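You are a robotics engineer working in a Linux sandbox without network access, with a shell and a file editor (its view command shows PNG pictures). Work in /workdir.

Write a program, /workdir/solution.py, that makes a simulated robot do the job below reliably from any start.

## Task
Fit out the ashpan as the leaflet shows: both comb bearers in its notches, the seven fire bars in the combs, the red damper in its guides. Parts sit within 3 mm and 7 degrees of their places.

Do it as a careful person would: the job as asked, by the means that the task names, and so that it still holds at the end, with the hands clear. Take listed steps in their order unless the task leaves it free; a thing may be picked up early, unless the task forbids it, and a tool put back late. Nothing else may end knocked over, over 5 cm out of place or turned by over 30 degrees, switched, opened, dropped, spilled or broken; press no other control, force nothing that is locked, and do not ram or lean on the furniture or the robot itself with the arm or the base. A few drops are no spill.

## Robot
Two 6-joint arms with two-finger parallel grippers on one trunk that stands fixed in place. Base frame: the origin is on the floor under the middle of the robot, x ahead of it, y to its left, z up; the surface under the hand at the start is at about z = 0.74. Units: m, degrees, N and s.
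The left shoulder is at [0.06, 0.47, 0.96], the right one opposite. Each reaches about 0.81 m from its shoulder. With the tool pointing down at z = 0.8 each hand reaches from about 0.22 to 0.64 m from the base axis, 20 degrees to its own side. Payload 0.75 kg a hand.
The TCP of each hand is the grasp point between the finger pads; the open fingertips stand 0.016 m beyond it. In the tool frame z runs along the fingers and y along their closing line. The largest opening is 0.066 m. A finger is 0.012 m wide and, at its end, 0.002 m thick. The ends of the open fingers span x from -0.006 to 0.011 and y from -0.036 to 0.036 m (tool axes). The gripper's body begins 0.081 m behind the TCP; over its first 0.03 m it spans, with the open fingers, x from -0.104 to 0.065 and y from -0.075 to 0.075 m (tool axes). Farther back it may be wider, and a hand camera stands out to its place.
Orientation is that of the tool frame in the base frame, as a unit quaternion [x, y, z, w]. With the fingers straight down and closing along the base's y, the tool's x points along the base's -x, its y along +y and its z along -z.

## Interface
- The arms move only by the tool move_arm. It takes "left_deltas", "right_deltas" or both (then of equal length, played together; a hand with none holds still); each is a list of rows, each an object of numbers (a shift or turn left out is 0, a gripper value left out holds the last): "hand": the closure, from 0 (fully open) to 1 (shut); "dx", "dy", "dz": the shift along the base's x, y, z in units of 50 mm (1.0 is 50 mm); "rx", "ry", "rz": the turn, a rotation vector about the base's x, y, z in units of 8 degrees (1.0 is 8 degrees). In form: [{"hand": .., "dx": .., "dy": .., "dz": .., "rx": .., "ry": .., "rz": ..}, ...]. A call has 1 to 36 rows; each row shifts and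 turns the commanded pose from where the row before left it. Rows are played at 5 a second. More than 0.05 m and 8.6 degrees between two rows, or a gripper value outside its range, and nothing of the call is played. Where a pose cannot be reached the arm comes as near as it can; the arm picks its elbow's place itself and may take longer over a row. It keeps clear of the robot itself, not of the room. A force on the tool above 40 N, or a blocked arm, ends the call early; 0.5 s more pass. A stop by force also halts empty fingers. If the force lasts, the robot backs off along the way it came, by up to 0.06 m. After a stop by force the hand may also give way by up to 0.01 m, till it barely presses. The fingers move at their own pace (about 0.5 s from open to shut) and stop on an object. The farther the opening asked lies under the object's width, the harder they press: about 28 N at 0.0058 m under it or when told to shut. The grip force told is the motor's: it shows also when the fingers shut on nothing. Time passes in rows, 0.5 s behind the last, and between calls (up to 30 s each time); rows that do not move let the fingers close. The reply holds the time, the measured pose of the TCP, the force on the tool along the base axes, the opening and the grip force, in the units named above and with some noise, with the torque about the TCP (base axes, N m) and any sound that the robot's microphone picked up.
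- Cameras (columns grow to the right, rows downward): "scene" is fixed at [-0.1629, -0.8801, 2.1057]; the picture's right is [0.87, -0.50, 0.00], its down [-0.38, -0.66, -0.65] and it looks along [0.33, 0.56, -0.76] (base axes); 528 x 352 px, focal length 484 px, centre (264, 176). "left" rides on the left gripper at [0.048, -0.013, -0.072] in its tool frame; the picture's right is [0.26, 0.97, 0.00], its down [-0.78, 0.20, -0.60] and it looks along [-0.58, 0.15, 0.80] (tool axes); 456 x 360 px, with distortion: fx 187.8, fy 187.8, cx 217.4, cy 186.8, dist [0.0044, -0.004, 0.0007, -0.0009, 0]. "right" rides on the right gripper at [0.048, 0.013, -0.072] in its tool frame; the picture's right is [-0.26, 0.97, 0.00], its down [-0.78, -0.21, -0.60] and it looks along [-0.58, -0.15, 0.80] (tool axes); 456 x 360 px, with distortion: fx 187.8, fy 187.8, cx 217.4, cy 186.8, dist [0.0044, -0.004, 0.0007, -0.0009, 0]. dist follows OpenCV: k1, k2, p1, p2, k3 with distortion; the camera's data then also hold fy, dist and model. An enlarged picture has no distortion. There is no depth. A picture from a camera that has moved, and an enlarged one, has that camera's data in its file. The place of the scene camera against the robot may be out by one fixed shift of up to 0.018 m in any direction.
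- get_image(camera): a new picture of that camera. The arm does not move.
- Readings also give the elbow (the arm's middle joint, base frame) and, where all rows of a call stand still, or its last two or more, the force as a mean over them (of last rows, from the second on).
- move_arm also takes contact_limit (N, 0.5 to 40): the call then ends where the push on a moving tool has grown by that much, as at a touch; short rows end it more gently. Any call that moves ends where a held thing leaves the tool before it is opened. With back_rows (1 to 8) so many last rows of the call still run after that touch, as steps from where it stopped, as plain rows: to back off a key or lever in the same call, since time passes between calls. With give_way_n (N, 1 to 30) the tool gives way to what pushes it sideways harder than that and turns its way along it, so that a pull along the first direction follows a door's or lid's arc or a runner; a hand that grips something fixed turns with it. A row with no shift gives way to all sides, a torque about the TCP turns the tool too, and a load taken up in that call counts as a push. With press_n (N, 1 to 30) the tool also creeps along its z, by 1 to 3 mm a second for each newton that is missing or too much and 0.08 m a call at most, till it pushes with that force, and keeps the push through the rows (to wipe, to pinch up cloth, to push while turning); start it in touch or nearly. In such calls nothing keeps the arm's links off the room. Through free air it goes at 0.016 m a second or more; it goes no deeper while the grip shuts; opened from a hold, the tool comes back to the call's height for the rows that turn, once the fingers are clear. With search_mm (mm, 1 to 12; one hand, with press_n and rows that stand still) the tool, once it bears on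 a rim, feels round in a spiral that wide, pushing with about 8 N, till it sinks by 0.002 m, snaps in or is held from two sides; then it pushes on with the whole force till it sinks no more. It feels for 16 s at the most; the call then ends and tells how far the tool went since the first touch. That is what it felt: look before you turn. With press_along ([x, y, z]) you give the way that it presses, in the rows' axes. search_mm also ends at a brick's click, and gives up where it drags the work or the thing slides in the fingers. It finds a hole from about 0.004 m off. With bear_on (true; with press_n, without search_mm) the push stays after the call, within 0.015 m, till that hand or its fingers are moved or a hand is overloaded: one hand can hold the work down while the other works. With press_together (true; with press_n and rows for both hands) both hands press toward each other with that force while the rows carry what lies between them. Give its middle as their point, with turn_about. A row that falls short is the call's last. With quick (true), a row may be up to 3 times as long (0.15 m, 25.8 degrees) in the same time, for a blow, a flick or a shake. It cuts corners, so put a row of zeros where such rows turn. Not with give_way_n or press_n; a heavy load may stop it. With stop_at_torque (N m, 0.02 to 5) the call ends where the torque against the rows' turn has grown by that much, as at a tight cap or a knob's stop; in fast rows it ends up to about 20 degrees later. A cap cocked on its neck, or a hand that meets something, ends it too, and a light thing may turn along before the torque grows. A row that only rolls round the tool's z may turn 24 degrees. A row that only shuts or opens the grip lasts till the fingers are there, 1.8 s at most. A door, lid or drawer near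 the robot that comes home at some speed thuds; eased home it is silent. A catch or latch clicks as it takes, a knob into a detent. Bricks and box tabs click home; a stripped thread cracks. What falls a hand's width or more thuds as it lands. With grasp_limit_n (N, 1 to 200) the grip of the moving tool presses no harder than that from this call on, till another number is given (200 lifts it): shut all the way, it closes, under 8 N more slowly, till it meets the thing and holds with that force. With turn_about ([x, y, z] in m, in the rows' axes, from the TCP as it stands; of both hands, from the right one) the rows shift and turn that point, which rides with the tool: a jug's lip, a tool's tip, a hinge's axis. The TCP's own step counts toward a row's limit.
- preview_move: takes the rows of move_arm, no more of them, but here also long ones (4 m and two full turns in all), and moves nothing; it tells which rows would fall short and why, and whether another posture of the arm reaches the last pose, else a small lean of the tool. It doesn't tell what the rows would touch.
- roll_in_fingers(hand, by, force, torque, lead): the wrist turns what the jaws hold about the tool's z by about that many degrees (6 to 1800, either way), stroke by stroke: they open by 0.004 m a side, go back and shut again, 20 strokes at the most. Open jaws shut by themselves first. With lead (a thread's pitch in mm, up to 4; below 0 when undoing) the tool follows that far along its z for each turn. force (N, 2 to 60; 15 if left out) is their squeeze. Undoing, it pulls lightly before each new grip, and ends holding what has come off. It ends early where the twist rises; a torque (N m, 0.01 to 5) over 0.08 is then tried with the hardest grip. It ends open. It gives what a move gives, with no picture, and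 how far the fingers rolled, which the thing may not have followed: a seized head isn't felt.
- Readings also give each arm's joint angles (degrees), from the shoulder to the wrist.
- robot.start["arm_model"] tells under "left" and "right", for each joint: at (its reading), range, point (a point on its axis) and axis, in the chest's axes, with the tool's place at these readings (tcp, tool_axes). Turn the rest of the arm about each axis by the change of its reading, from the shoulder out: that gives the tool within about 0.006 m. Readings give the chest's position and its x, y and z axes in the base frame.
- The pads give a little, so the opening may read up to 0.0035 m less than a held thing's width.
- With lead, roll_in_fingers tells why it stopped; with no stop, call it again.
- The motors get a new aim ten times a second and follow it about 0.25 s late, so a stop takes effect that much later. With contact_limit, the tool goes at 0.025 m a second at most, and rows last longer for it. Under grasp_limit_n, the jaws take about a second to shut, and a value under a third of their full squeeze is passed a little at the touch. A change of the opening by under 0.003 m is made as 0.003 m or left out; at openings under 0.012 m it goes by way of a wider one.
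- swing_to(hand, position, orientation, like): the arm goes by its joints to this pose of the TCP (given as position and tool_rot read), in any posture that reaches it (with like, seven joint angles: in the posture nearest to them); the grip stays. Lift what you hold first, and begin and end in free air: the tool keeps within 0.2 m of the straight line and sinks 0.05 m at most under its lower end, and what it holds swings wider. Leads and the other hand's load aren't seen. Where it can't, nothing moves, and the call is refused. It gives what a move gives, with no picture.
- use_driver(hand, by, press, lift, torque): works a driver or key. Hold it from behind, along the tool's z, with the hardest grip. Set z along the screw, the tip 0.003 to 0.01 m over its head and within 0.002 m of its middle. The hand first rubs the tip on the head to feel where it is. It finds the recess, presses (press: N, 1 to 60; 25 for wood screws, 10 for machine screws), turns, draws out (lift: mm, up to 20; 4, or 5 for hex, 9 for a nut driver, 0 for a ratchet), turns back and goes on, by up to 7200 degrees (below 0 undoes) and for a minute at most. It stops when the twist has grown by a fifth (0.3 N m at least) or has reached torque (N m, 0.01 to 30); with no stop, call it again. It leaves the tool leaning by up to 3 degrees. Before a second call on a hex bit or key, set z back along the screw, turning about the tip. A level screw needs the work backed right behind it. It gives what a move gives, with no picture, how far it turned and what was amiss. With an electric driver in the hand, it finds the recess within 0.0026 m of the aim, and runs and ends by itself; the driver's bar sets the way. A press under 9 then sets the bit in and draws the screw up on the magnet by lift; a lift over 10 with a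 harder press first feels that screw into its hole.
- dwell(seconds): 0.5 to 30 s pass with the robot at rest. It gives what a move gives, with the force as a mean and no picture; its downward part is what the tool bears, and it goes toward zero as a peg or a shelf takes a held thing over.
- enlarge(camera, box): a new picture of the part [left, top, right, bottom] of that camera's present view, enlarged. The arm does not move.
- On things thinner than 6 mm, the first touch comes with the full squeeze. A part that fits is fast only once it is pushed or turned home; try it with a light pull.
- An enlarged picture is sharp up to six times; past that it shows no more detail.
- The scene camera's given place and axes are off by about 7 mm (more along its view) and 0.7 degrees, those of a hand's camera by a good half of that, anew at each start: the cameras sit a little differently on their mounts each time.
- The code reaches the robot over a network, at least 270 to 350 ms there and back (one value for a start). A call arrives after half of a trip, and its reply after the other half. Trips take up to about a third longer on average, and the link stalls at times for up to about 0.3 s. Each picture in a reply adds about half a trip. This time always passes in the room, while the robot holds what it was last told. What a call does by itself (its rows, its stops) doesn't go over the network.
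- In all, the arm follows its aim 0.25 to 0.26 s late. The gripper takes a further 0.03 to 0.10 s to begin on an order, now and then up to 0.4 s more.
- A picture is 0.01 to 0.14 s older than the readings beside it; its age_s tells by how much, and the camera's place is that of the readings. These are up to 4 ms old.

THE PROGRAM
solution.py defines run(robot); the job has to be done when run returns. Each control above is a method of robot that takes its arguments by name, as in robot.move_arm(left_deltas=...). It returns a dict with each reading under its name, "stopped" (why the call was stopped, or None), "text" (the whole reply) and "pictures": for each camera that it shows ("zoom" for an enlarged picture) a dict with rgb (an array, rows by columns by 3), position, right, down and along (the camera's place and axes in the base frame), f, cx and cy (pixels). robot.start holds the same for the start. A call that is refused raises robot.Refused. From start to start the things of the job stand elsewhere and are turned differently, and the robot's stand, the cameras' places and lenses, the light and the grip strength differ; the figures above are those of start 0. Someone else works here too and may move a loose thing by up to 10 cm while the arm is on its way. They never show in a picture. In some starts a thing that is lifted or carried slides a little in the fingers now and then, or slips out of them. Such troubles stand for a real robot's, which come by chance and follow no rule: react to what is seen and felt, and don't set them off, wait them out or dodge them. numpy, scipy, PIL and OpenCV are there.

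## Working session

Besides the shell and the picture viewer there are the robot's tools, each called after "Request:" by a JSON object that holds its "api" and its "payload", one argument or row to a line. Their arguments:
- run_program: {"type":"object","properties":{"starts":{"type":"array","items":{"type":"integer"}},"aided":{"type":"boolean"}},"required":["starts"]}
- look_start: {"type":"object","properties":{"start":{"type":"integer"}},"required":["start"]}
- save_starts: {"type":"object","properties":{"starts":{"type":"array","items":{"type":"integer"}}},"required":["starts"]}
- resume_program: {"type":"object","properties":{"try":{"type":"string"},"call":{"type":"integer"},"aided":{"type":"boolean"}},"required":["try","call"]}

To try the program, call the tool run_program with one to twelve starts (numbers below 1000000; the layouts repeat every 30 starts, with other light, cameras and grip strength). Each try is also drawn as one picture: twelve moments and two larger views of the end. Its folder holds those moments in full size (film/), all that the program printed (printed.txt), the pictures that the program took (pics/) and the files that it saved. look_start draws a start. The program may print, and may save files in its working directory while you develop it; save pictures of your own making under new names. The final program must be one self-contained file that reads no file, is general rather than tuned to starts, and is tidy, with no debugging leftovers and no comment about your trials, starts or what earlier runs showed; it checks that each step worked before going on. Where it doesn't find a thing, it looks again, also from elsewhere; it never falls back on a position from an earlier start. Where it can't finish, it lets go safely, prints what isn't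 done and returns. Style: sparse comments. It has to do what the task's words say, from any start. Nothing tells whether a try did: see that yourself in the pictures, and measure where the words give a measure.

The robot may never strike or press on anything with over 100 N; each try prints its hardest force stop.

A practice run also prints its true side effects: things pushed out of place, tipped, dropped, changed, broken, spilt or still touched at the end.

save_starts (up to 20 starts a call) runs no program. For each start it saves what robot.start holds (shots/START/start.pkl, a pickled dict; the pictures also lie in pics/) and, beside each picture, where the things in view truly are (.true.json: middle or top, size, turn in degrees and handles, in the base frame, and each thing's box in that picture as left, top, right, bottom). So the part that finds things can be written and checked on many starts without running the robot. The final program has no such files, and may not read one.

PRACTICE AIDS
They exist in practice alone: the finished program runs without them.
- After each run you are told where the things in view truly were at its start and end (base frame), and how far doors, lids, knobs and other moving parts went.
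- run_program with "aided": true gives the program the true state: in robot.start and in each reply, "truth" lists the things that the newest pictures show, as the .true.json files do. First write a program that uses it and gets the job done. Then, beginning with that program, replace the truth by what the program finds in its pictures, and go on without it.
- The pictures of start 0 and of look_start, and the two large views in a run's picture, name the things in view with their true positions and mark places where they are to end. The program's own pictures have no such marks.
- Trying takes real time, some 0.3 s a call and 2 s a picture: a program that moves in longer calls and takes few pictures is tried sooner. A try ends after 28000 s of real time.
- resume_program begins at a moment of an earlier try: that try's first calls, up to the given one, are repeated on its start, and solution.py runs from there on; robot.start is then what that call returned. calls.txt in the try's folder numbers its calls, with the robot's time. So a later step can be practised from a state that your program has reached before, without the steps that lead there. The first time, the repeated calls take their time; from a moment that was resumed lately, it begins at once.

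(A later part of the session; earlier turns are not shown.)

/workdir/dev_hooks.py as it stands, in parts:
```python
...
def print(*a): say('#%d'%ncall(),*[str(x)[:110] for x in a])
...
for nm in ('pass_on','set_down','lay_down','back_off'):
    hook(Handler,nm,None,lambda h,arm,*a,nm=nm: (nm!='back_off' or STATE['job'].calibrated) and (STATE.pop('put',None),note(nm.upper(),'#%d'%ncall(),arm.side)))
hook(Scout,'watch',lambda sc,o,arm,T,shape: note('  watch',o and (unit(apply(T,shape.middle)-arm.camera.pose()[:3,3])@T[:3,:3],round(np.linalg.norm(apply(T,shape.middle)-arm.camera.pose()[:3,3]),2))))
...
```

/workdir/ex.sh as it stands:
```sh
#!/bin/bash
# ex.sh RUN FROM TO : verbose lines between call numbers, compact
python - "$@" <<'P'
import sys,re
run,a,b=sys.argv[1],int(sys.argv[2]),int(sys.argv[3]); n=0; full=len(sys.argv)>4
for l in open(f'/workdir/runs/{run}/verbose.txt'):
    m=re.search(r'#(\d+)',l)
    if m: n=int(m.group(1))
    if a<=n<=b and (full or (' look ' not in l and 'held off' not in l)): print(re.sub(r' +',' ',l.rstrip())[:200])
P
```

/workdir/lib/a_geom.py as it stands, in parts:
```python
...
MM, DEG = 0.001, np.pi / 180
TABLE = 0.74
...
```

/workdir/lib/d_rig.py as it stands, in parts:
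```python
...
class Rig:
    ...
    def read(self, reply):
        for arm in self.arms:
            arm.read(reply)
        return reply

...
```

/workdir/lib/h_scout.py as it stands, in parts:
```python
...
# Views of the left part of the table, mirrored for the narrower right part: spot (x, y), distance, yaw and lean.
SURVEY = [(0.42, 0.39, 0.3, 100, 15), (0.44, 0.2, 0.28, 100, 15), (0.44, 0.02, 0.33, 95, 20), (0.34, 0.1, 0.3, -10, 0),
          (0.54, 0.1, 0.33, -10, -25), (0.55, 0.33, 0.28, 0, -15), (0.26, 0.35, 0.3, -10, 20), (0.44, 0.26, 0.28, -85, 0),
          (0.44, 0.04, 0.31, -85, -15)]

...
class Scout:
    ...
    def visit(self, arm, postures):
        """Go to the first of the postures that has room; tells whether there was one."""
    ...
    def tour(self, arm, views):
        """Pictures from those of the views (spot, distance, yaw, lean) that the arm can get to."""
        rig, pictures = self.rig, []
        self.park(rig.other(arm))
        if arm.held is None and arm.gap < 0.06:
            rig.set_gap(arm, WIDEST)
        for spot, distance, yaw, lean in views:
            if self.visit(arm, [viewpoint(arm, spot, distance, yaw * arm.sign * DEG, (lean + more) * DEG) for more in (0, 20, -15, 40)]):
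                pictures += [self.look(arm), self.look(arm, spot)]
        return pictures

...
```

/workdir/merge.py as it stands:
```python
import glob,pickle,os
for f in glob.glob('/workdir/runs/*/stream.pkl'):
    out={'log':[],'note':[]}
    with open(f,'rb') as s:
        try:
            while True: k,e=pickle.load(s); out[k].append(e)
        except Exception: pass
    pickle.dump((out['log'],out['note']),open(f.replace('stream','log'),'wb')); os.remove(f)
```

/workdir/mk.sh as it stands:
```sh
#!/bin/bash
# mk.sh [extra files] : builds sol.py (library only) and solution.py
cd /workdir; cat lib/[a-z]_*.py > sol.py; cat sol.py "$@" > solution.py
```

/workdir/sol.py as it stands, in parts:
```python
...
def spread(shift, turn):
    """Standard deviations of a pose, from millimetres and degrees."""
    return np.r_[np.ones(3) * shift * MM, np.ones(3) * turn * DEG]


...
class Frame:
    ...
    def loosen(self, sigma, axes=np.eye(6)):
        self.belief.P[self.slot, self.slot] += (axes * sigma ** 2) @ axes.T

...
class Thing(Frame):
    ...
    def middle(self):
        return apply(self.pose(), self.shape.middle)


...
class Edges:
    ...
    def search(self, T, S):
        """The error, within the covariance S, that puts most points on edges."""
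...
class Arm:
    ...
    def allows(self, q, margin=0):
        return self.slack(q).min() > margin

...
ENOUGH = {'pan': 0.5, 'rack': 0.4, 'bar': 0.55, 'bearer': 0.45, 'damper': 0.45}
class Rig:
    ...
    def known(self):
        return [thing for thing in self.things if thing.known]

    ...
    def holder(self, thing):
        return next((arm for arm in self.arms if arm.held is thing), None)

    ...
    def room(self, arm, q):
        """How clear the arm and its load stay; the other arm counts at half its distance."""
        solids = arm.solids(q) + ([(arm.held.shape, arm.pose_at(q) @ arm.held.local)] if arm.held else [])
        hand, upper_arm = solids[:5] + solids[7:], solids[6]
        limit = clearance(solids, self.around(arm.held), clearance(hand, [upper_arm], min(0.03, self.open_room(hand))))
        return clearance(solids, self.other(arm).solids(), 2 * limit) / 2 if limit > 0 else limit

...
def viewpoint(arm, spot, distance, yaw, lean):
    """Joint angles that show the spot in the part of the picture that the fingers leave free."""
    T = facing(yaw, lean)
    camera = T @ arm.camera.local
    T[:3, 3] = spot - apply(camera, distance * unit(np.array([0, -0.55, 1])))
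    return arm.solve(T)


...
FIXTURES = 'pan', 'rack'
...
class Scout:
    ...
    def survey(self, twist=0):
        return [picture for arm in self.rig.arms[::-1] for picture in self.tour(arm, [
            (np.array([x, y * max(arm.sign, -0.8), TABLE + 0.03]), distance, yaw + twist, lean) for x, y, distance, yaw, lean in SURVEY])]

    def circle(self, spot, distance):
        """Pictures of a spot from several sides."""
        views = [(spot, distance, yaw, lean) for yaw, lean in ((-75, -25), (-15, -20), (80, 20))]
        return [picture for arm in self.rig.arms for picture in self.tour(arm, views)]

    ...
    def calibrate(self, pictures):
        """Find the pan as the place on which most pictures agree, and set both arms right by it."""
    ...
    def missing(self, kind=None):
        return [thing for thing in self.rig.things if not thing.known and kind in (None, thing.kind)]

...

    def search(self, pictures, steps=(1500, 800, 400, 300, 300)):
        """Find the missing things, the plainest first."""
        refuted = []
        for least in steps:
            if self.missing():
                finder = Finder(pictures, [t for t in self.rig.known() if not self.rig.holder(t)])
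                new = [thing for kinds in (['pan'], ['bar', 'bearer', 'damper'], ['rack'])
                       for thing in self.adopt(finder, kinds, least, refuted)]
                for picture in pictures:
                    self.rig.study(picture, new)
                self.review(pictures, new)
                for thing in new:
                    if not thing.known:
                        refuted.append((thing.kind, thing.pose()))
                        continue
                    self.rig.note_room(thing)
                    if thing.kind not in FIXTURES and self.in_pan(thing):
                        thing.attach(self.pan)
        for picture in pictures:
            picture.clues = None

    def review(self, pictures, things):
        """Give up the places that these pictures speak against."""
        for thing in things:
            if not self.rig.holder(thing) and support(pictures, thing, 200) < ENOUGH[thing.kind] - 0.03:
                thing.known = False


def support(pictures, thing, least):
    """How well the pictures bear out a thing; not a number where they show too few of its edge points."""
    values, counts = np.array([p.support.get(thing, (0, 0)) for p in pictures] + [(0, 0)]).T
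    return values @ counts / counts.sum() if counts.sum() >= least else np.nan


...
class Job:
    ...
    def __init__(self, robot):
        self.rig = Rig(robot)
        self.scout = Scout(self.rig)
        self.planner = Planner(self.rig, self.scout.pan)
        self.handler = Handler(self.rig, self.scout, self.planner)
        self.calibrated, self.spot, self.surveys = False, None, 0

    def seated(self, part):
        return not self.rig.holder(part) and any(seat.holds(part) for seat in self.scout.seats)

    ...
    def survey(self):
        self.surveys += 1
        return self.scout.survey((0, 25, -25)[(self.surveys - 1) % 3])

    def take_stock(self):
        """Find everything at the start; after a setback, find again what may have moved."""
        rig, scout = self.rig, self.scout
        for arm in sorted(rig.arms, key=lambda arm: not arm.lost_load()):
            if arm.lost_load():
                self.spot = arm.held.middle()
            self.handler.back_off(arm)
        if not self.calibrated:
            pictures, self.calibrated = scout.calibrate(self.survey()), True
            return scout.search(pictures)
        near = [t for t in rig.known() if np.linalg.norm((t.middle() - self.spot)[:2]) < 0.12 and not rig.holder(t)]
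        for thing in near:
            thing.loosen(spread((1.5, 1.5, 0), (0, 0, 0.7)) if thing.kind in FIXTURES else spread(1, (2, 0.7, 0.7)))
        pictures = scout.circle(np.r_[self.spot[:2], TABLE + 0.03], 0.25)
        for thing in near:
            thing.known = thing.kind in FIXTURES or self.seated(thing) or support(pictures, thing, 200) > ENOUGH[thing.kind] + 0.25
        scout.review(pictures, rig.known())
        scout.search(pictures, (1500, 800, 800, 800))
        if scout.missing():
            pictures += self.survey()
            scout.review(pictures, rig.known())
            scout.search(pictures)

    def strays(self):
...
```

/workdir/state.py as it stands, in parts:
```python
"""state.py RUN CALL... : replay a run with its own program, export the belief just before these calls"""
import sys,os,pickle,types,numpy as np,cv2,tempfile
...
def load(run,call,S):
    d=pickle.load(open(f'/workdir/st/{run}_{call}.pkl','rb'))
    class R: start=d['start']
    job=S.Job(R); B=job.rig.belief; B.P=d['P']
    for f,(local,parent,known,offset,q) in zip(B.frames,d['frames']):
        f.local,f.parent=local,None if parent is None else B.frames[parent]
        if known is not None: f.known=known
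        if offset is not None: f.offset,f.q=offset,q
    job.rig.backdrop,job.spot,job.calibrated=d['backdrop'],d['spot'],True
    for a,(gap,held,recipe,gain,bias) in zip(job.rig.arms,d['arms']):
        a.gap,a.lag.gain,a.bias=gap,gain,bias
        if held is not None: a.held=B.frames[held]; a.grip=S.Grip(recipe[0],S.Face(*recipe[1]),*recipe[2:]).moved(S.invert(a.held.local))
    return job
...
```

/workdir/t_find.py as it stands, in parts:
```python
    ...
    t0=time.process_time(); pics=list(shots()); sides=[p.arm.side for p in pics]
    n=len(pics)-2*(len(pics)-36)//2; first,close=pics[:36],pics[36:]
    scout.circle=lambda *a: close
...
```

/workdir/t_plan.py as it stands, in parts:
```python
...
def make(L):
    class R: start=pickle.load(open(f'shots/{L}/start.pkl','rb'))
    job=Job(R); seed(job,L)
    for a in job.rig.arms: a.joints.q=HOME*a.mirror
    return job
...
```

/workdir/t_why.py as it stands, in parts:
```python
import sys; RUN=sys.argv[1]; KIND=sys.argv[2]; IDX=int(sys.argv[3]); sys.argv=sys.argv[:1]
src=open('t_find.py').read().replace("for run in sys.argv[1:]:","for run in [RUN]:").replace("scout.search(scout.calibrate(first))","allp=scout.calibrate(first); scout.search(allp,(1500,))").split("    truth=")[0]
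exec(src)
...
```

```bash
cd /workdir && python - <<'E'
def sub(p,old,new):
    s=open(p).read(); assert s.count(old)==1,(p,old); open(p,'w').write(s.replace(old,new))
sub('lib/h_scout.py',"""            if self.visit(arm, [viewpoint(arm, spot, distance, yaw * arm.sign * DEG, (lean + more) * DEG) for more in (0, 20, -15, 40)]):
""","""            angles = (yaw, lean), (yaw, lean + 20), (yaw, lean - 15), (yaw, lean + 40), (yaw / 2, -25), (yaw / 3, -40)
            if self.visit(arm, [viewpoint(arm, spot, distance, a * arm.sign * DEG, b * DEG) for a, b in angles]):
""")
sub('lib/h_scout.py',"""SURVEY = [(0.42, 0.39, 0.3, 100, 15), (0.44, 0.2, 0.28, 100, 15), (0.44, 0.02, 0.33, 95, 20), (0.34, 0.1, 0.3, -10, 0),
          (0.54, 0.1, 0.33, -10, -25), (0.55, 0.33, 0.28, 0, -15), (0.26, 0.35, 0.3, -10, 20), (0.44, 0.26, 0.28, -85, 0),
          (0.44, 0.04, 0.31, -85, -15)]""","""SURVEY = [(0.27, 0.33, 0.27, 90, 15), (0.44, 0.39, 0.3, 100, 15), (0.44, 0.2, 0.28, 100, 15), (0.44, 0.02, 0.33, 95, 20),
          (0.34, 0.1, 0.3, -10, 0), (0.54, 0.1, 0.33, -10, -25), (0.55, 0.33, 0.28, 0, -15), (0.26, 0.35, 0.3, -10, 20),
          (0.44, 0.26, 0.28, -85, 0), (0.44, 0.04, 0.31, -85, -15)]""")
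E
./mk.sh dev_hooks.py devlog.py; cat > t_views.py <<'E'
from t_plan import *
job=make(1); rig=job.rig
def ok(arm,spot,d,yaw,lean):
    for k,(a,b) in enumerate(((yaw, lean), (yaw, lean + 20), (yaw, lean - 15), (yaw, lean + 40), (yaw / 2, -25), (yaw / 3, -40))):
        q=viewpoint(arm,np.array(spot),d,a*arm.sign*DEG,b*DEG)
        if arm.allows(q) and rig.room(arm,q)>0.022: return str(k)
    return '.'
for arm in rig.arms:
  for tw in (0,25,-25): print(arm.side,tw,''.join(ok(arm,[x,y*max(arm.sign,-.8),TABLE+.03],d,yaw+tw,lean) for x,y,d,yaw,lean in SURVEY))
for x in (0.2,0.26,0.35,0.5,0.56,0.62):
    print(x,[''.join(ok(a,[x,y,TABLE+.03],.25,yaw,lean) for a in rig.arms for yaw,lean in ((-75,-25),(-15,-20),(80,20))) for y in (0,.1,.2,.3,.4,.5)])
E
python t_views.py; sed -i 's/first,close=pics\[:36\],pics\[36:\]/n=36 if run<"025" else 40; first,close=pics[:n],pics[n:]/' t_find.py; python t_find.py 024_start91 024_start91 & python t_plan.py "[1,25,18,8]"; wait
```

```text
left 0 0000000000
left 25 0000000000
left -25 0000000000
right 0 0000000000
right 25 0000000000
right -25 0000000000
0.2 ['000000', '000000', '0000.0', '1122..', '31....', '210...']
0.26 ['000000', '000000', '0000.0', '0002.1', '110...', '010...']
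0.35 ['000000', '000000', '0002.1', '000...', '000...', '000...']
0.5 ['000000', '000221', '0002..', '000...', '000...', '000...']
0.56 ['02.02.', '0052..', '002...', '002...', '002...', '002...']
0.62 ['52.52.', '4055..', '404...', '404...', '404...', '404...']
1 12s r o0 l15 | r o-21 l28 | l o0 l15 | l o0 l15 | l o0 l15 | l o0 l15 | l o0 l28 t-32 | r o0 l15 | r o0 l15 | r o0 l15
25 19s r o-21 l28 | r o0 l15 | r o0 l15 | l o15 l28 | l o0 l28 | l o0 l15 | l o0 l15 | l o0 l15 | DRAG r at [  0.    -5.34 -13.25] by [-71.96   2.51   0.  ] 6s | r r82 o7 l0 => o28 l-40 | r o-8 l28
18 13s PULL l o-48 l28 sw90 [-43.  12.  18.] 6s | r o0 l28 | r o-32 l28 | r o0 l28 | l o0 l28 | l o0 l28 | l o0 l28 | l o0 l28 | r o0 l15 -table(0.31 -0.08)-> l o0 l28 | DRAG l at [ 20.     4.08 -13.43] by [-23.94   1.67   0.  ] 1s | l r-82 o7 l0 => o-28 l40 -table(0.31 0.16)-> l o0 l40 | r o0 l28
8 12s PULL l o36 l15 sw0 [-43.   0.  -6.] 6s | r o-21 l28 | r o32 l-15 | l o0 l28 | l o0 l28 | l o0 l28 | l o0 l28 | l o0 l28 | r o0 l15 -table(0.28 -0.04)-> l o0 l28 | l o0 l-15 | r o-8 l40
024_start91 48 missing [] [0.  0.8 1.1 0.6 0.7 0.6 0.7 0.5 0.7 0.7 0.9 1.  2. ] cpu 68 mem 490
024_start91 48 missing [] [0.  0.9 1.6 0.6 0.7 0.6 0.7 0.5 0.7 0.7 0.9 1.4 1. ] cpu 73 mem 490
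```

```bash
cd /workdir && python - <<'E'
def sub(p,old,new):
    s=open(p).read(); assert s.count(old)==1,(p,old); open(p,'w').write(s.replace(old,new))
sub('lib/j_job.py',"""        if not self.calibrated:
            pictures, self.calibrated = scout.calibrate(self.survey()), True
            return scout.search(pictures)
        near = [t for t in rig.known() if np.linalg.norm((t.middle() - self.spot)[:2]) < 0.12 and not rig.holder(t)]
        for thing in near:
            thing.loosen(spread((1.5, 1.5, 0), (0, 0, 0.7)) if thing.kind in FIXTURES else spread(1, (2, 0.7, 0.7)))
        pictures = scout.circle(np.r_[self.spot[:2], TABLE + 0.03], 0.25)
        for thing in near:
            thing.known = thing.kind in FIXTURES or self.seated(thing) or support(pictures, thing, 200) > ENOUGH[thing.kind] + 0.25
        scout.review(pictures, rig.known())
        scout.search(pictures, (1500, 800, 800, 800))
        if scout.missing():
            pictures += self.survey()
            scout.review(pictures, rig.known())
            scout.search(pictures)
""","""        if self.spot is None:
            pictures, self.spot = scout.calibrate(self.survey()), scout.pan.middle()
        else:
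            near = [t for t in rig.known() if np.linalg.norm((t.middle() - self.spot)[:2]) < 0.12 and not rig.holder(t)]
            for thing in near:
                thing.loosen(spread((1.5, 1.5, 0), (0, 0, 0.7)) if thing.kind in FIXTURES else spread(1, (2, 0.7, 0.7)))
            pictures = scout.circle(np.r_[self.spot[:2], TABLE + 0.03], 0.25)
            for thing in near:
                if thing.kind not in FIXTURES and not self.seated(thing):
                    thing.known = support(pictures, thing, 200) > ENOUGH[thing.kind] + 0.25
            scout.review(pictures, rig.known())
        scout.search(pictures, (1500, 800, 800, 600))
        if scout.missing():
            pictures = pictures[-30:] + self.survey()
            scout.review(pictures, rig.known())
            scout.search(pictures, (1500, 800, 400, 300, 300))
""")
sub('lib/j_job.py',"self.calibrated, self.spot, self.surveys = False, None, 0","self.spot, self.surveys = None, 0")
sub('lib/h_scout.py',"def search(self, pictures, steps=(1500, 800, 400, 300, 300)):","def search(self, pictures, steps):")
sub('dev_hooks.py',"STATE['job'].calibrated","STATE['job'].spot is not None")
sub('state.py',"job.rig.backdrop,job.spot,job.calibrated=d['backdrop'],d['spot'],True","job.rig.backdrop,job.spot=d['backdrop'],d['spot']")
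sub('t_find.py',"scout.search(scout.calibrate(first))","scout.search(scout.calibrate(first),(1500,800,800,600))")
sub('t_why.py',"scout.search(scout.calibrate(first))","scout.search(scout.calibrate(first),(1500,800,800,600))")
E
grep -n "search(" *.py | grep -v "^sol\|^x_\|^old" | cut -c1-160; grep -h "adopt [0-9]* " runs/02[2-4]*/verbose.txt | awk '{print $2, substr($3,1,3)}' | sort | uniq -c; ./mk.sh dev_hooks.py devlog.py; python -m pyflakes sol.py 2>&1 | head
```

```text
dev_hooks.py:46:def after_search(sc,o,pics,*a):
t_find.py:29:    scout.search(scout.calibrate(first),(1500,800,800,600))
t_find2.py:5:    P=sc.calibrate(sc.survey()); sc.search(P)
t_find3.py:4:P=sc.calibrate(sc.survey()); sc.search(P)
t_re.py:27:    if len(sys.argv)>2 and not re.search(sys.argv[2],f'{run}_{a}'): continue
t_re.py:31:        job,pics=prepare(run,a,b); lost=job.scout.missing(); job.scout.search(pics,(1500,800))
t_why.py:2:src=open('t_find.py').read().replace("for run in sys.argv[1:]:","for run in [RUN]:").replace("scout.search(scout.calibrate(first),(1500,800,800,600))
t_why62.py:2:src=open('t_find.py').read().replace("for run in sys.argv[1:]:","for run in ['023_start62']:").replace("scout.search(scout.calibrate(first))","allp
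    207 1500 bar
     57 1500 bea
     23 1500 dam
      1 1500 pan
     49 1500 rac
      1 300 bar
      1 300 dam
      2 400 bar
      2 400 dam
     13 800 bar
      8 800 bea
      9 800 dam
python3.13: No module named pyflakes
```

Request:
{"api": "run_program", "payload": {
  "starts": [82,83,84,86,87,88,89,421]
}}

```text
start 82: the program ran to its end; ended at 736 s after 426 calls; force stops 0; side effects: none; picture: runs/025_start82/film.png
truly, at the start (base frame, m): ashpan middle [0.396, 0.068, 0.765], turned -91.0 degrees; comb bearer middle [0.345, -0.157, 0.775], turned 0.0 degrees; comb bearer middle [0.345, -0.19, 0.775], turned 0.0 degrees; fire bar middle [0.365, 0.392, 0.754], turned 175.0 degrees; fire bar middle [0.345, 0.28, 0.764], turned 0.0 degrees; fire bar middle [0.345, 0.247, 0.764], turned 0.0 degrees; fire bar middle [0.345, 0.214, 0.764], turned 0.0 degrees; fire bar middle [0.345, 0.181, 0.764], turned 0.0 degrees; fire bar middle [0.345, -0.091, 0.764], turned 0.0 degrees; fire bar middle [0.345, -0.124, 0.764], turned 0.0 degrees; damper slide middle [0.345, -0.223, 0.782], turned 0.0 degrees; firegrate leaflet middle [0.7, 0.046, 0.873], turned -89.0 degrees
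truly, at the end (base frame, m): ashpan middle [0.396, 0.068, 0.765], turned -91.0 degrees; comb bearer middle [0.335, 0.07, 0.782], turned -91.0 degrees; comb bearer middle [0.465, 0.067, 0.782], turned -91.0 degrees; fire bar middle [0.4, 0.048, 0.788], turned -1.0 degrees; fire bar middle [0.4, 0.11, 0.788], turned 179.0 degrees; fire bar middle [0.401, 0.132, 0.788], turned -1.0 degrees; fire bar middle [0.401, 0.069, 0.788], turned 179.0 degrees; fire bar middle [0.401, 0.09, 0.788], turned 179.0 degrees; fire bar middle [0.398, 0.006, 0.788], turned -1.0 degrees; fire bar middle [0.399, 0.027, 0.788], turned 179.0 degrees; damper slide middle [0.306, 0.07, 0.778], turned -91.0 degrees; scrap tray middle [0.525, 0.62, 0.754], turned -90.0 degrees
#385 Looking again: comb bearer 1 is not in its place
#426 All parts are in their places.

start 83: the program ran to its end; ended at 660 s after 372 calls; force stops 0; side effects: none; picture: runs/025_start83/film.png
truly, at the start (base frame, m): ashpan middle [0.387, -0.008, 0.765], turned -77.0 degrees; comb bearer middle [0.395, -0.207, 0.775], turned 0.0 degrees; comb bearer middle [0.395, -0.24, 0.775], turned 0.0 degrees; fire bar middle [0.411, 0.387, 0.754], turned -59.0 degrees; fire bar middle [0.395, 0.23, 0.764], turned 0.0 degrees; fire bar middle [0.395, 0.197, 0.764], turned 0.0 degrees; fire bar middle [0.395, 0.164, 0.764], turned 0.0 degrees; fire bar middle [0.395, 0.131, 0.764], turned 0.0 degrees; fire bar middle [0.395, -0.141, 0.764], turned 0.0 degrees; fire bar middle [0.395, -0.174, 0.764], turned 0.0 degrees; damper slide middle [0.395, -0.273, 0.782], turned 0.0 degrees
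truly, at the end (base frame, m): ashpan middle [0.387, -0.008, 0.765], turned -77.0 degrees; comb bearer middle [0.327, -0.021, 0.782], turned -77.0 degrees; comb bearer middle [0.453, 0.009, 0.782], turned -77.0 degrees; fire bar middle [0.395, -0.026, 0.788], turned -167.0 degrees; fire bar middle [0.39, -0.006, 0.788], turned -167.0 degrees; fire bar middle [0.386, 0.015, 0.788], turned -167.0 degrees; fire bar middle [0.38, 0.035, 0.788], turned -167.0 degrees; fire bar middle [0.376, 0.056, 0.788], turned 13.0 degrees; fire bar middle [0.399, -0.046, 0.788], turned -167.0 degrees; fire bar middle [0.404, -0.067, 0.788], turned -166.0 degrees; damper slide middle [0.3, -0.028, 0.778], turned -77.0 degrees; scrap tray middle [0.575, 0.57, 0.754], turned -90.0 degrees
#372 All parts are in their places.

start 84: the program ran to its end; ended at 723 s after 399 calls; force stops 0; side effects: none; picture: runs/025_start84/film.png
truly, at the start (base frame, m): ashpan middle [0.394, 0.095, 0.765], turned 173.0 degrees; comb bearer middle [0.345, -0.107, 0.775], turned 0.0 degrees; comb bearer middle [0.36, -0.202, 0.752], turned -177.0 degrees; fire bar middle [0.418, 0.468, 0.754], turned -152.0 degrees; fire bar middle [0.345, 0.33, 0.764], turned 0.0 degrees; fire bar middle [0.345, 0.297, 0.764], turned 0.0 degrees; fire bar middle [0.345, 0.264, 0.764], turned 0.0 degrees; fire bar middle [0.345, 0.231, 0.764], turned 0.0 degrees; fire bar middle [0.345, -0.041, 0.764], turned 0.0 degrees; fire bar middle [0.345, -0.074, 0.764], turned 0.0 degrees; damper slide middle [0.345, -0.173, 0.782], turned 0.0 degrees
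truly, at the end (base frame, m): ashpan middle [0.394, 0.095, 0.765], turned 173.0 degrees; comb bearer middle [0.402, 0.155, 0.782], turned -7.0 degrees; comb bearer middle [0.387, 0.026, 0.782], turned -7.0 degrees; fire bar middle [0.354, 0.095, 0.788], turned 83.0 degrees; fire bar middle [0.416, 0.087, 0.788], turned 84.0 degrees; fire bar middle [0.374, 0.092, 0.788], turned -97.0 degrees; fire bar middle [0.437, 0.085, 0.788], turned 83.0 degrees; fire bar middle [0.395, 0.09, 0.788], turned 83.0 degrees; fire bar middle [0.458, 0.083, 0.788], turned -97.0 degrees; fire bar middle [0.332, 0.098, 0.788], turned 83.0 degrees; damper slide middle [0.404, 0.183, 0.778], turned -7.0 degrees; scrap tray middle [0.525, 0.67, 0.754], turned -90.0 degrees
#399 All parts are in their places.

start 86: the program ran to its end; ended at 663 s after 371 calls; force stops 0; side effects: none; picture: runs/025_start86/film.png
truly, at the start (base frame, m): ashpan middle [0.414, -0.015, 0.765], turned -95.0 degrees; comb bearer middle [0.476, -0.309, 0.752], turned -1.0 degrees; comb bearer middle [0.395, -0.24, 0.775], turned 0.0 degrees; fire bar middle [0.362, 0.369, 0.754], turned 25.0 degrees; fire bar middle [0.409, 0.299, 0.754], turned 2.0 degrees; fire bar middle [0.395, 0.197, 0.764], turned 0.0 degrees; fire bar middle [0.395, 0.164, 0.764], turned 0.0 degrees; fire bar middle [0.395, 0.131, 0.764], turned 0.0 degrees; fire bar middle [0.395, -0.141, 0.764], turned 0.0 degrees; fire bar middle [0.395, -0.174, 0.764], turned 0.0 degrees; damper slide middle [0.395, -0.273, 0.782], turned 0.0 degrees
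truly, at the end (base frame, m): ashpan middle [0.414, -0.015, 0.765], turned -95.0 degrees; comb bearer middle [0.353, -0.008, 0.782], turned -96.0 degrees; comb bearer middle [0.482, -0.022, 0.782], turned -96.0 degrees; fire bar middle [0.416, -0.035, 0.788], turned 174.0 degrees; fire bar middle [0.418, -0.014, 0.788], turned 174.0 degrees; fire bar middle [0.422, 0.028, 0.788], turned 174.0 degrees; fire bar middle [0.423, 0.049, 0.788], turned 174.0 degrees; fire bar middle [0.419, 0.007, 0.788], turned 174.0 degrees; fire bar middle [0.411, -0.077, 0.788], turned 174.0 degrees; fire bar middle [0.413, -0.056, 0.788], turned 174.0 degrees; damper slide middle [0.325, -0.006, 0.778], turned -96.0 degrees; scrap tray middle [0.575, 0.57, 0.754], turned -90.0 degrees
#371 All parts are in their places.

start 87: the program ran to its end; ended at 1129 s after 600 calls; force stops 0; side effects: none; picture: runs/025_start87/film.png
truly, at the start (base frame, m): ashpan middle [0.494, -0.053, 0.765], turned 83.0 degrees; comb bearer middle [0.395, -0.257, 0.775], turned 0.0 degrees; comb bearer middle [0.395, -0.29, 0.775], turned 0.0 degrees; fire bar middle [0.366, 0.252, 0.754], turned -19.0 degrees; fire bar middle [0.395, 0.18, 0.764], turned 0.0 degrees; fire bar middle [0.395, 0.147, 0.764], turned 0.0 degrees; fire bar middle [0.395, 0.114, 0.764], turned 0.0 degrees; fire bar middle [0.395, 0.081, 0.764], turned 0.0 degrees; fire bar middle [0.395, -0.191, 0.764], turned 0.0 degrees; fire bar middle [0.354, -0.05, 0.754], turned -84.0 degrees; damper slide middle [0.395, -0.323, 0.782], turned 0.0 degrees
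truly, at the end (base frame, m): ashpan middle [0.494, -0.053, 0.765], turned 83.0 degrees; comb bearer middle [0.426, -0.046, 0.782], turned -97.0 degrees; comb bearer middle [0.555, -0.062, 0.782], turned -97.0 degrees; fire bar middle [0.493, -0.034, 0.788], turned 173.0 degrees; fire bar middle [0.496, -0.013, 0.788], turned 173.0 degrees; fire bar middle [0.497, 0.009, 0.788], turned 173.0 degrees; fire bar middle [0.49, -0.054, 0.788], turned -7.0 degrees; fire bar middle [0.487, -0.075, 0.788], turned -7.0 degrees; fire bar middle [0.483, -0.117, 0.788], turned 173.0 degrees; fire bar middle [0.486, -0.096, 0.788], turned 173.0 degrees; damper slide middle [0.582, -0.065, 0.778], turned 82.0 degrees; scrap tray middle [0.575, 0.52, 0.754], turned -90.0 degrees; crankpin bush middle [0.609, 0.73, 0.808], turned 90.0 degrees
#245 Looking again: a part has slipped from the fingers
#327 Looking again: a part has slipped from the fingers
#383 Looking again: a part has slipped from the fingers
#443 Looking again: a part has slipped from the fingers
#505 Looking again: something is in the way of the damper
#600 All parts are in their places.

start 88: the program ran to its end; ended at 819 s after 466 calls; force stops 0; side effects: none; picture: runs/025_start88/film.png
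truly, at the start (base frame, m): ashpan middle [0.434, -0.023, 0.765], turned -90.0 degrees; comb bearer middle [0.456, -0.364, 0.752], turned 179.0 degrees; comb bearer middle [0.445, -0.29, 0.775], turned 0.0 degrees; fire bar middle [0.445, 0.213, 0.764], turned 0.0 degrees; fire bar middle [0.445, 0.18, 0.764], turned 0.0 degrees; fire bar middle [0.445, 0.147, 0.764], turned 0.0 degrees; fire bar middle [0.491, 0.29, 0.754], turned -4.0 degrees; fire bar middle [0.445, 0.081, 0.764], turned 0.0 degrees; fire bar middle [0.527, -0.141, 0.754], turned 10.0 degrees; fire bar middle [0.445, -0.224, 0.764], turned 0.0 degrees; damper slide middle [0.445, -0.323, 0.782], turned 0.0 degrees
truly, at the end (base frame, m): ashpan middle [0.434, -0.023, 0.765], turned -90.0 degrees; comb bearer middle [0.503, -0.022, 0.782], turned 90.0 degrees; comb bearer middle [0.373, -0.022, 0.782], turned -90.0 degrees; fire bar middle [0.437, -0.022, 0.788], turned 180.0 degrees; fire bar middle [0.438, 0.041, 0.788], turned 179.0 degrees; fire bar middle [0.439, -0.001, 0.788], turned 0.0 degrees; fire bar middle [0.439, 0.02, 0.788], turned 180.0 degrees; fire bar middle [0.439, -0.042, 0.788], turned 0.0 degrees; fire bar middle [0.438, -0.085, 0.788], turned 0.0 degrees; fire bar middle [0.437, -0.064, 0.788], turned 180.0 degrees; damper slide middle [0.345, -0.022, 0.778], turned -91.0 degrees
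#86 Looking again: a bearer is not where it was expected
#425 Looking again: damper is not in its place
#466 All parts are in their places.

start 89: the program ran to its end; ended at 702 s after 389 calls; force stops 0; side effects: none; picture: runs/025_start89/film.png
truly, at the start (base frame, m): ashpan middle [0.438, 0.056, 0.765], turned -83.0 degrees; comb bearer middle [0.445, -0.157, 0.775], turned 0.0 degrees; comb bearer middle [0.445, -0.19, 0.775], turned 0.0 degrees; fire bar middle [0.433, 0.427, 0.754], turned 93.0 degrees; fire bar middle [0.445, 0.28, 0.764], turned 0.0 degrees; fire bar middle [0.445, 0.247, 0.764], turned 0.0 degrees; fire bar middle [0.445, 0.214, 0.764], turned 0.0 degrees; fire bar middle [0.445, 0.181, 0.764], turned 0.0 degrees; fire bar middle [0.445, -0.091, 0.764], turned 0.0 degrees; fire bar middle [0.445, -0.124, 0.764], turned 0.0 degrees; damper slide middle [0.445, -0.223, 0.782], turned 0.0 degrees; firegrate leaflet middle [0.699, 0.107, 0.873], turned -97.0 degrees
truly, at the end (base frame, m): ashpan middle [0.438, 0.056, 0.765], turned -83.0 degrees; comb bearer middle [0.377, 0.049, 0.782], turned 97.0 degrees; comb bearer middle [0.506, 0.065, 0.782], turned 97.0 degrees; fire bar middle [0.439, 0.079, 0.788], turned 7.0 degrees; fire bar middle [0.433, 0.12, 0.788], turned -173.0 degrees; fire bar middle [0.444, 0.037, 0.788], turned -173.0 degrees; fire bar middle [0.437, 0.099, 0.788], turned -173.0 degrees; fire bar middle [0.442, 0.057, 0.788], turned 7.0 degrees; fire bar middle [0.446, 0.016, 0.788], turned 7.0 degrees; fire bar middle [0.449, -0.005, 0.788], turned 7.0 degrees; damper slide middle [0.349, 0.044, 0.778], turned -83.0 degrees; scrap tray middle [0.625, 0.62, 0.754], turned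 -90.0 degrees
#389 All parts are in their places.

start 421: the program ran to its end; ended at 686 s after 366 calls; force stops 0; side effects: none; picture: runs/025_start421/film.png
truly, at the start (base frame, m): ashpan middle [0.36, 0.028, 0.765], turned -83.0 degrees; comb bearer middle [0.345, -0.157, 0.775], turned 0.0 degrees; comb bearer middle [0.345, -0.19, 0.775], turned 0.0 degrees; fire bar middle [0.213, 0.371, 0.754], turned -74.0 degrees; fire bar middle [0.345, 0.28, 0.764], turned 0.0 degrees; fire bar middle [0.345, 0.247, 0.764], turned 0.0 degrees; fire bar middle [0.345, 0.214, 0.764], turned 0.0 degrees; fire bar middle [0.345, 0.181, 0.764], turned 0.0 degrees; fire bar middle [0.345, -0.091, 0.764], turned 0.0 degrees; fire bar middle [0.345, -0.124, 0.764], turned 0.0 degrees; damper slide middle [0.345, -0.223, 0.782], turned 0.0 degrees; firegrate leaflet middle [0.706, 0.15, 0.873], turned -91.0 degrees
truly, at the end (base frame, m): ashpan middle [0.36, 0.028, 0.765], turned -83.0 degrees; comb bearer middle [0.299, 0.022, 0.782], turned -83.0 degrees; comb bearer middle [0.428, 0.037, 0.782], turned -83.0 degrees; fire bar middle [0.366, 0.009, 0.788], turned -173.0 degrees; fire bar middle [0.357, 0.093, 0.788], turned -173.0 degrees; fire bar middle [0.361, 0.051, 0.788], turned -173.0 degrees; fire bar middle [0.358, 0.072, 0.788], turned -173.0 degrees; fire bar middle [0.364, 0.03, 0.788], turned -173.0 degrees; fire bar middle [0.369, -0.011, 0.788], turned -173.0 degrees; fire bar middle [0.372, -0.032, 0.788], turned -173.0 degrees; damper slide middle [0.271, 0.017, 0.778], turned -83.0 degrees; scrap tray middle [0.525, 0.62, 0.754], turned -90.0 degrees; firegrate leaflet middle [0.706, 0.15, 0.873], turned -91.0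 degrees
#366 All parts are in their places.
```

```bash
cd /workdir; python merge.py; ./ex.sh 025_start82 368 430 1 | grep -v "^ #.* look" | cut -c1-220 | head -30;  ./ex.sh 025_start82 368 386 1 | grep look | cut -c1-220; echo; ./ex.sh 025_start88 408 470 1 | grep -v "^ #.* look" | cut -c1-220| head -24; ./ex.sh 025_start88 408 426 1 | grep look | cut -c1-220
```

```text
 #376 gap r 66.0 -> 66.0 0.2 t 633.1
 review bea3:0.33 bea4:0.59 bar5:0.85 bar6:0.88 bar7:0.85 bar8:0.86 bar9:0.83 bar10:0.87 bar11:0.92 dam12:0.76
!! #385 Looking again: comb bearer 1 is not in its place
BACK_OFF #385 left
BACK_OFF #385 right
 review pan0:0.72 rac1:0.64 rac2:0.66 bea4:0.57 bar5:0.80 bar6:0.90 bar7:0.84 bar8:0.88 bar9:0.84 bar10:0.87 bar11:0.91 dam12:0.75
 adopt 1500 bea3 [330. 71. 783.] [ 0. 0. -91.]
 review bea3:0.61
 searched; missing [] cpu 155 mem 491
 stock pan0 [392. 70. 765.] [ 0. 0. -91.]
 review bea3:0.58 bea4:0.58 bar5:0.80 bar6:0.90 bar7:0.84 bar8:0.87 bar9:0.83 bar10:0.88 bar11:0.92 dam12:0.75
BACK_OFF #425 left
BACK_OFF #425 right
!! #426 All parts are in their places.
FINAL comb bearer 1 [-1.13 -1.16 0.88 -4.04 0.18 -0.11]
FINAL comb bearer 2 [ 1.19 -0.23 0.65 -1.58 -0.07 -0.08]
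FINAL fire bar 1 [-0.26 -1.71 0.45 -0.39 0.14 -0.03]
FINAL fire bar 2 [ 0.3 -2.43 0.59 -6.69 0.14 0.19]
FINAL fire bar 3 [-0.47 -1.78 0.44 -0.58 0.23 -0.07]
FINAL fire bar 4 [-0.85 -1.62 0.43 -0.41 0.17 -0.1 ]
FINAL fire bar 5 [ 0.22 1.59 0.27 -0.18 -0.11 0. ]
FINAL fire bar 6 [-0.31 -1.16 0.26 -0.32 0.12 -0.17]
FINAL fire bar 7 [-0.07 1.39 0.11 0.03 -0.19 0.17]
FINAL damper [ 0.97 0.26 0.59 -0.12 -1.01 -0.13]
cpu 158 mem 491
 #368 look lz pan0:0.87 rac2:0.47 bar6:0.90 bar5:0.80 bar8:0.85 bea4:0.70 bar11:0.92 bar10:0.95 dam12:0.84 bar9:0.85 bea3:0.29 bar7:0.88
 #370 look l pan0:0.61 rac1:0.59 rac2:0.63 bea4:0.36 bar6:0.93 bar5:0.95 bar8:0.91 bar11:0.93 bar10:0.80 bar7:0.68 bar9:0.93 bea3:0.40
 #371 look lz pan0:0.84 rac1:0.59 rac2:0.52 bar5:0.96 bar6:0.97 bar8:0.96 bar11:0.93 bar10:0.88 bea4:0.63 bar7:0.73 bar9:0.77 bea3:0.31
 #373 look l pan0:0.60 rac1:0.72 bar5:0.92 bar6:0.93 bea4:0.43 bar8:0.79 bar11:0.84 bar10:0.85 bar7:0.85 bar9:0.91 dam12:0.63 bea3:0.38
 #374 look lz pan0:0.78 rac1:0.55 bar6:0.95 bar5:0.95 bar8:0.84 bea4:0.63 bar11:0.92 bar10:0.91 bar7:0.80 bar9:0.98 dam12:0.75 bea3:0.29
 #378 look r pan0:0.71 rac1:0.64 bar6:0.94 bar8:0.89 bar5:0.97 bar11:0.92 bea4:0.63 bar10:0.80 bar7:0.93 bar9:0.86 dam12:0.75 bea3:0.46
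 #379 look rz pan0:0.86 rac1:0.62 bar6:0.96 bar8:0.83 bar11:0.91 bar5:0.95 bar10:0.72 bea4:0.75 bar7:0.93 dam12:0.77 bar9:0.92 bea3:0.61
 #381 look r pan0:0.72 rac1:0.72 rac2:0.52 bar6:0.84 bar11:0.94 bar8:0.94 bar10:0.91 bar5:0.75 bea4:0.49 bar7:0.88 bar9:0.73 bea3:0.28
 #382 look rz pan0:0.68 rac1:0.74 bar6:0.82 bar11:0.94 bar8:0.92 bar10:0.95 bar5:0.85 bea4:0.61 bar7:0.80 bar9:0.78 bea3:0.13
 #384 look r pan0:0.58 rac2:0.61 bar6:0.77 bar11:0.96 bar8:0.79 bar5:0.71 bar10:0.97 bea4:0.50 bar7:0.93 bar9:0.69 dam12:0.70 bea3:0.40
 #385 look rz pan0:0.76 bar6:0.85 bar11:0.96 bar8:0.85 bar5:0.76 bar10:0.96 bea4:0.64 bar7:0.96 bar9:0.69 dam12:0.81 bea3:0.37

 #416 gap r 66.0 -> 65.9 0.1 t 708.1
 review bea3:0.65 bea4:0.55 bar5:0.91 bar6:0.88 bar7:0.84 bar8:0.89 bar9:0.84 bar10:0.81 bar11:0.86 dam12:0.46
!! #425 Looking again: damper is not in its place
BACK_OFF #425 left
BACK_OFF #425 right
 review pan0:0.72 rac1:0.64 rac2:0.65 bea3:0.57 bea4:0.55 bar5:0.91 bar6:0.87 bar7:0.85 bar8:0.88 bar9:0.84 bar10:0.81 bar11:0.87
 review
 adopt 800 dam12 [339. -17. 778.] [ 0. 0. -90.]
 review dam12:0.72
 searched; missing [] cpu 170 mem 506
 stock pan0 [429. -18. 765.] [ 0. 0. -90.]
 review bea3:0.66 bea4:0.56 bar5:0.91 bar6:0.87 bar7:0.85 bar8:0.88 bar9:0.86 bar10:0.81 bar11:0.86 dam12:0.70
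BACK_OFF #465 left
BACK_OFF #465 right
!! #466 All parts are in their places.
FINAL comb bearer 1 [-1.03 -0.3 1.17 0.23 0.1 -0.13]
FINAL comb bearer 2 [ 0.99 -0.38 0.82 -1.59 0.03 0.02]
FINAL fire bar 1 [-0.02 -1.37 0.7 -0.35 -0.06 -0.21]
FINAL fire bar 2 [ 0.3 2.69 0.85 5.64 -0.08 -0.08]
FINAL fire bar 3 [ 0.47 1.34 0.8 0.02 0.04 -0.09]
FINAL fire bar 4 [ 0.64 -1.21 0.84 -0.45 -0.1 -0.21]
FINAL fire bar 5 [ 0.97 1.5 0.78 -0.1 0.05 -0.06]
FINAL fire bar 6 [ 0.77 -1.31 0.73 -0.51 -0.05 0.26]
FINAL fire bar 7 [0.19 1.24 0.49 0.29 0.03 0.04]
 #408 look lz pan0:0.82 rac1:0.78 bar8:0.92 bar10:0.76 bea4:0.62 bar5:0.93 bar11:0.85 bea3:0.64 bar6:0.94 bar9:0.86 dam12:0.48 bar7:0.94
 #410 look l pan0:0.60 rac2:0.68 rac1:0.73 bar8:0.94 bea4:0.34 bar10:0.94 bar11:0.92 bar5:0.92 bar6:0.77 bar7:0.67 bea3:0.68 bar9:0.92
 #411 look lz pan0:0.86 rac2:0.76 rac1:1.00 bar8:0.96 bea3:0.73 bar10:0.94 bar11:0.92 bar5:0.92 bar6:0.83 bar7:0.71 bea4:0.60 bar9:0.73
 #413 look l pan0:0.54 rac2:0.57 bea3:0.44 bar8:0.94 bar10:0.88 bea4:0.53 bar11:0.85 bar5:0.83 bar6:0.73 bar7:0.78 bar9:0.83 dam12:0.44
 #414 look lz pan0:0.76 rac2:0.42 bea3:0.63 bar8:0.95 bar10:0.94 bar11:0.81 bea4:0.66 bar5:0.82 bar6:0.90 bar9:0.96 bar7:0.74 dam12:0.45
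 #418 look r pan0:0.68 rac2:0.65 bea3:0.45 bar10:0.94 bar11:0.92 bar8:0.93 bea4:0.53 bar6:0.86 bar5:0.91 bar9:0.87 bar7:0.94 dam12:0.53
 #419 look rz pan0:0.86 rac2:0.74 bea3:0.74 bar11:0.88 bar6:0.90 bar8:0.94 bar10:0.93 bar5:0.90 bea4:0.66 bar7:0.92 bar9:0.93 dam12:0.43
 #421 look r pan0:0.48 rac2:0.73 rac1:0.71 bea3:0.63 bar11:0.94 bar6:0.93 bar8:0.92 bar5:0.95 bar10:0.75 bea4:0.45 bar7:0.75 bar9:0.72
 #422 look rz pan0:0.88 rac2:0.79 rac1:0.52 bea3:0.75 bar11:0.94 bar6:0.97 bar8:0.88 bar5:0.96 bar10:0.66 bea4:0.59 bar7:0.84 bar9:0.81
 #424 look r pan0:0.57 rac1:0.46 bea3:0.54 bar11:0.76 bar6:0.93 bar8:0.74 bar5:0.94 bar10:0.76 bea4:0.39 bar7:0.96 bar9:0.84 dam12:0.42
 #425 look rz pan0:0.75 bea3:0.68 bar11:0.79 bar6:0.92 bar8:0.84 bar5:0.96 bar10:0.61 bea4:0.60 bar7:0.97 bar9:0.80 dam12:0.44
```

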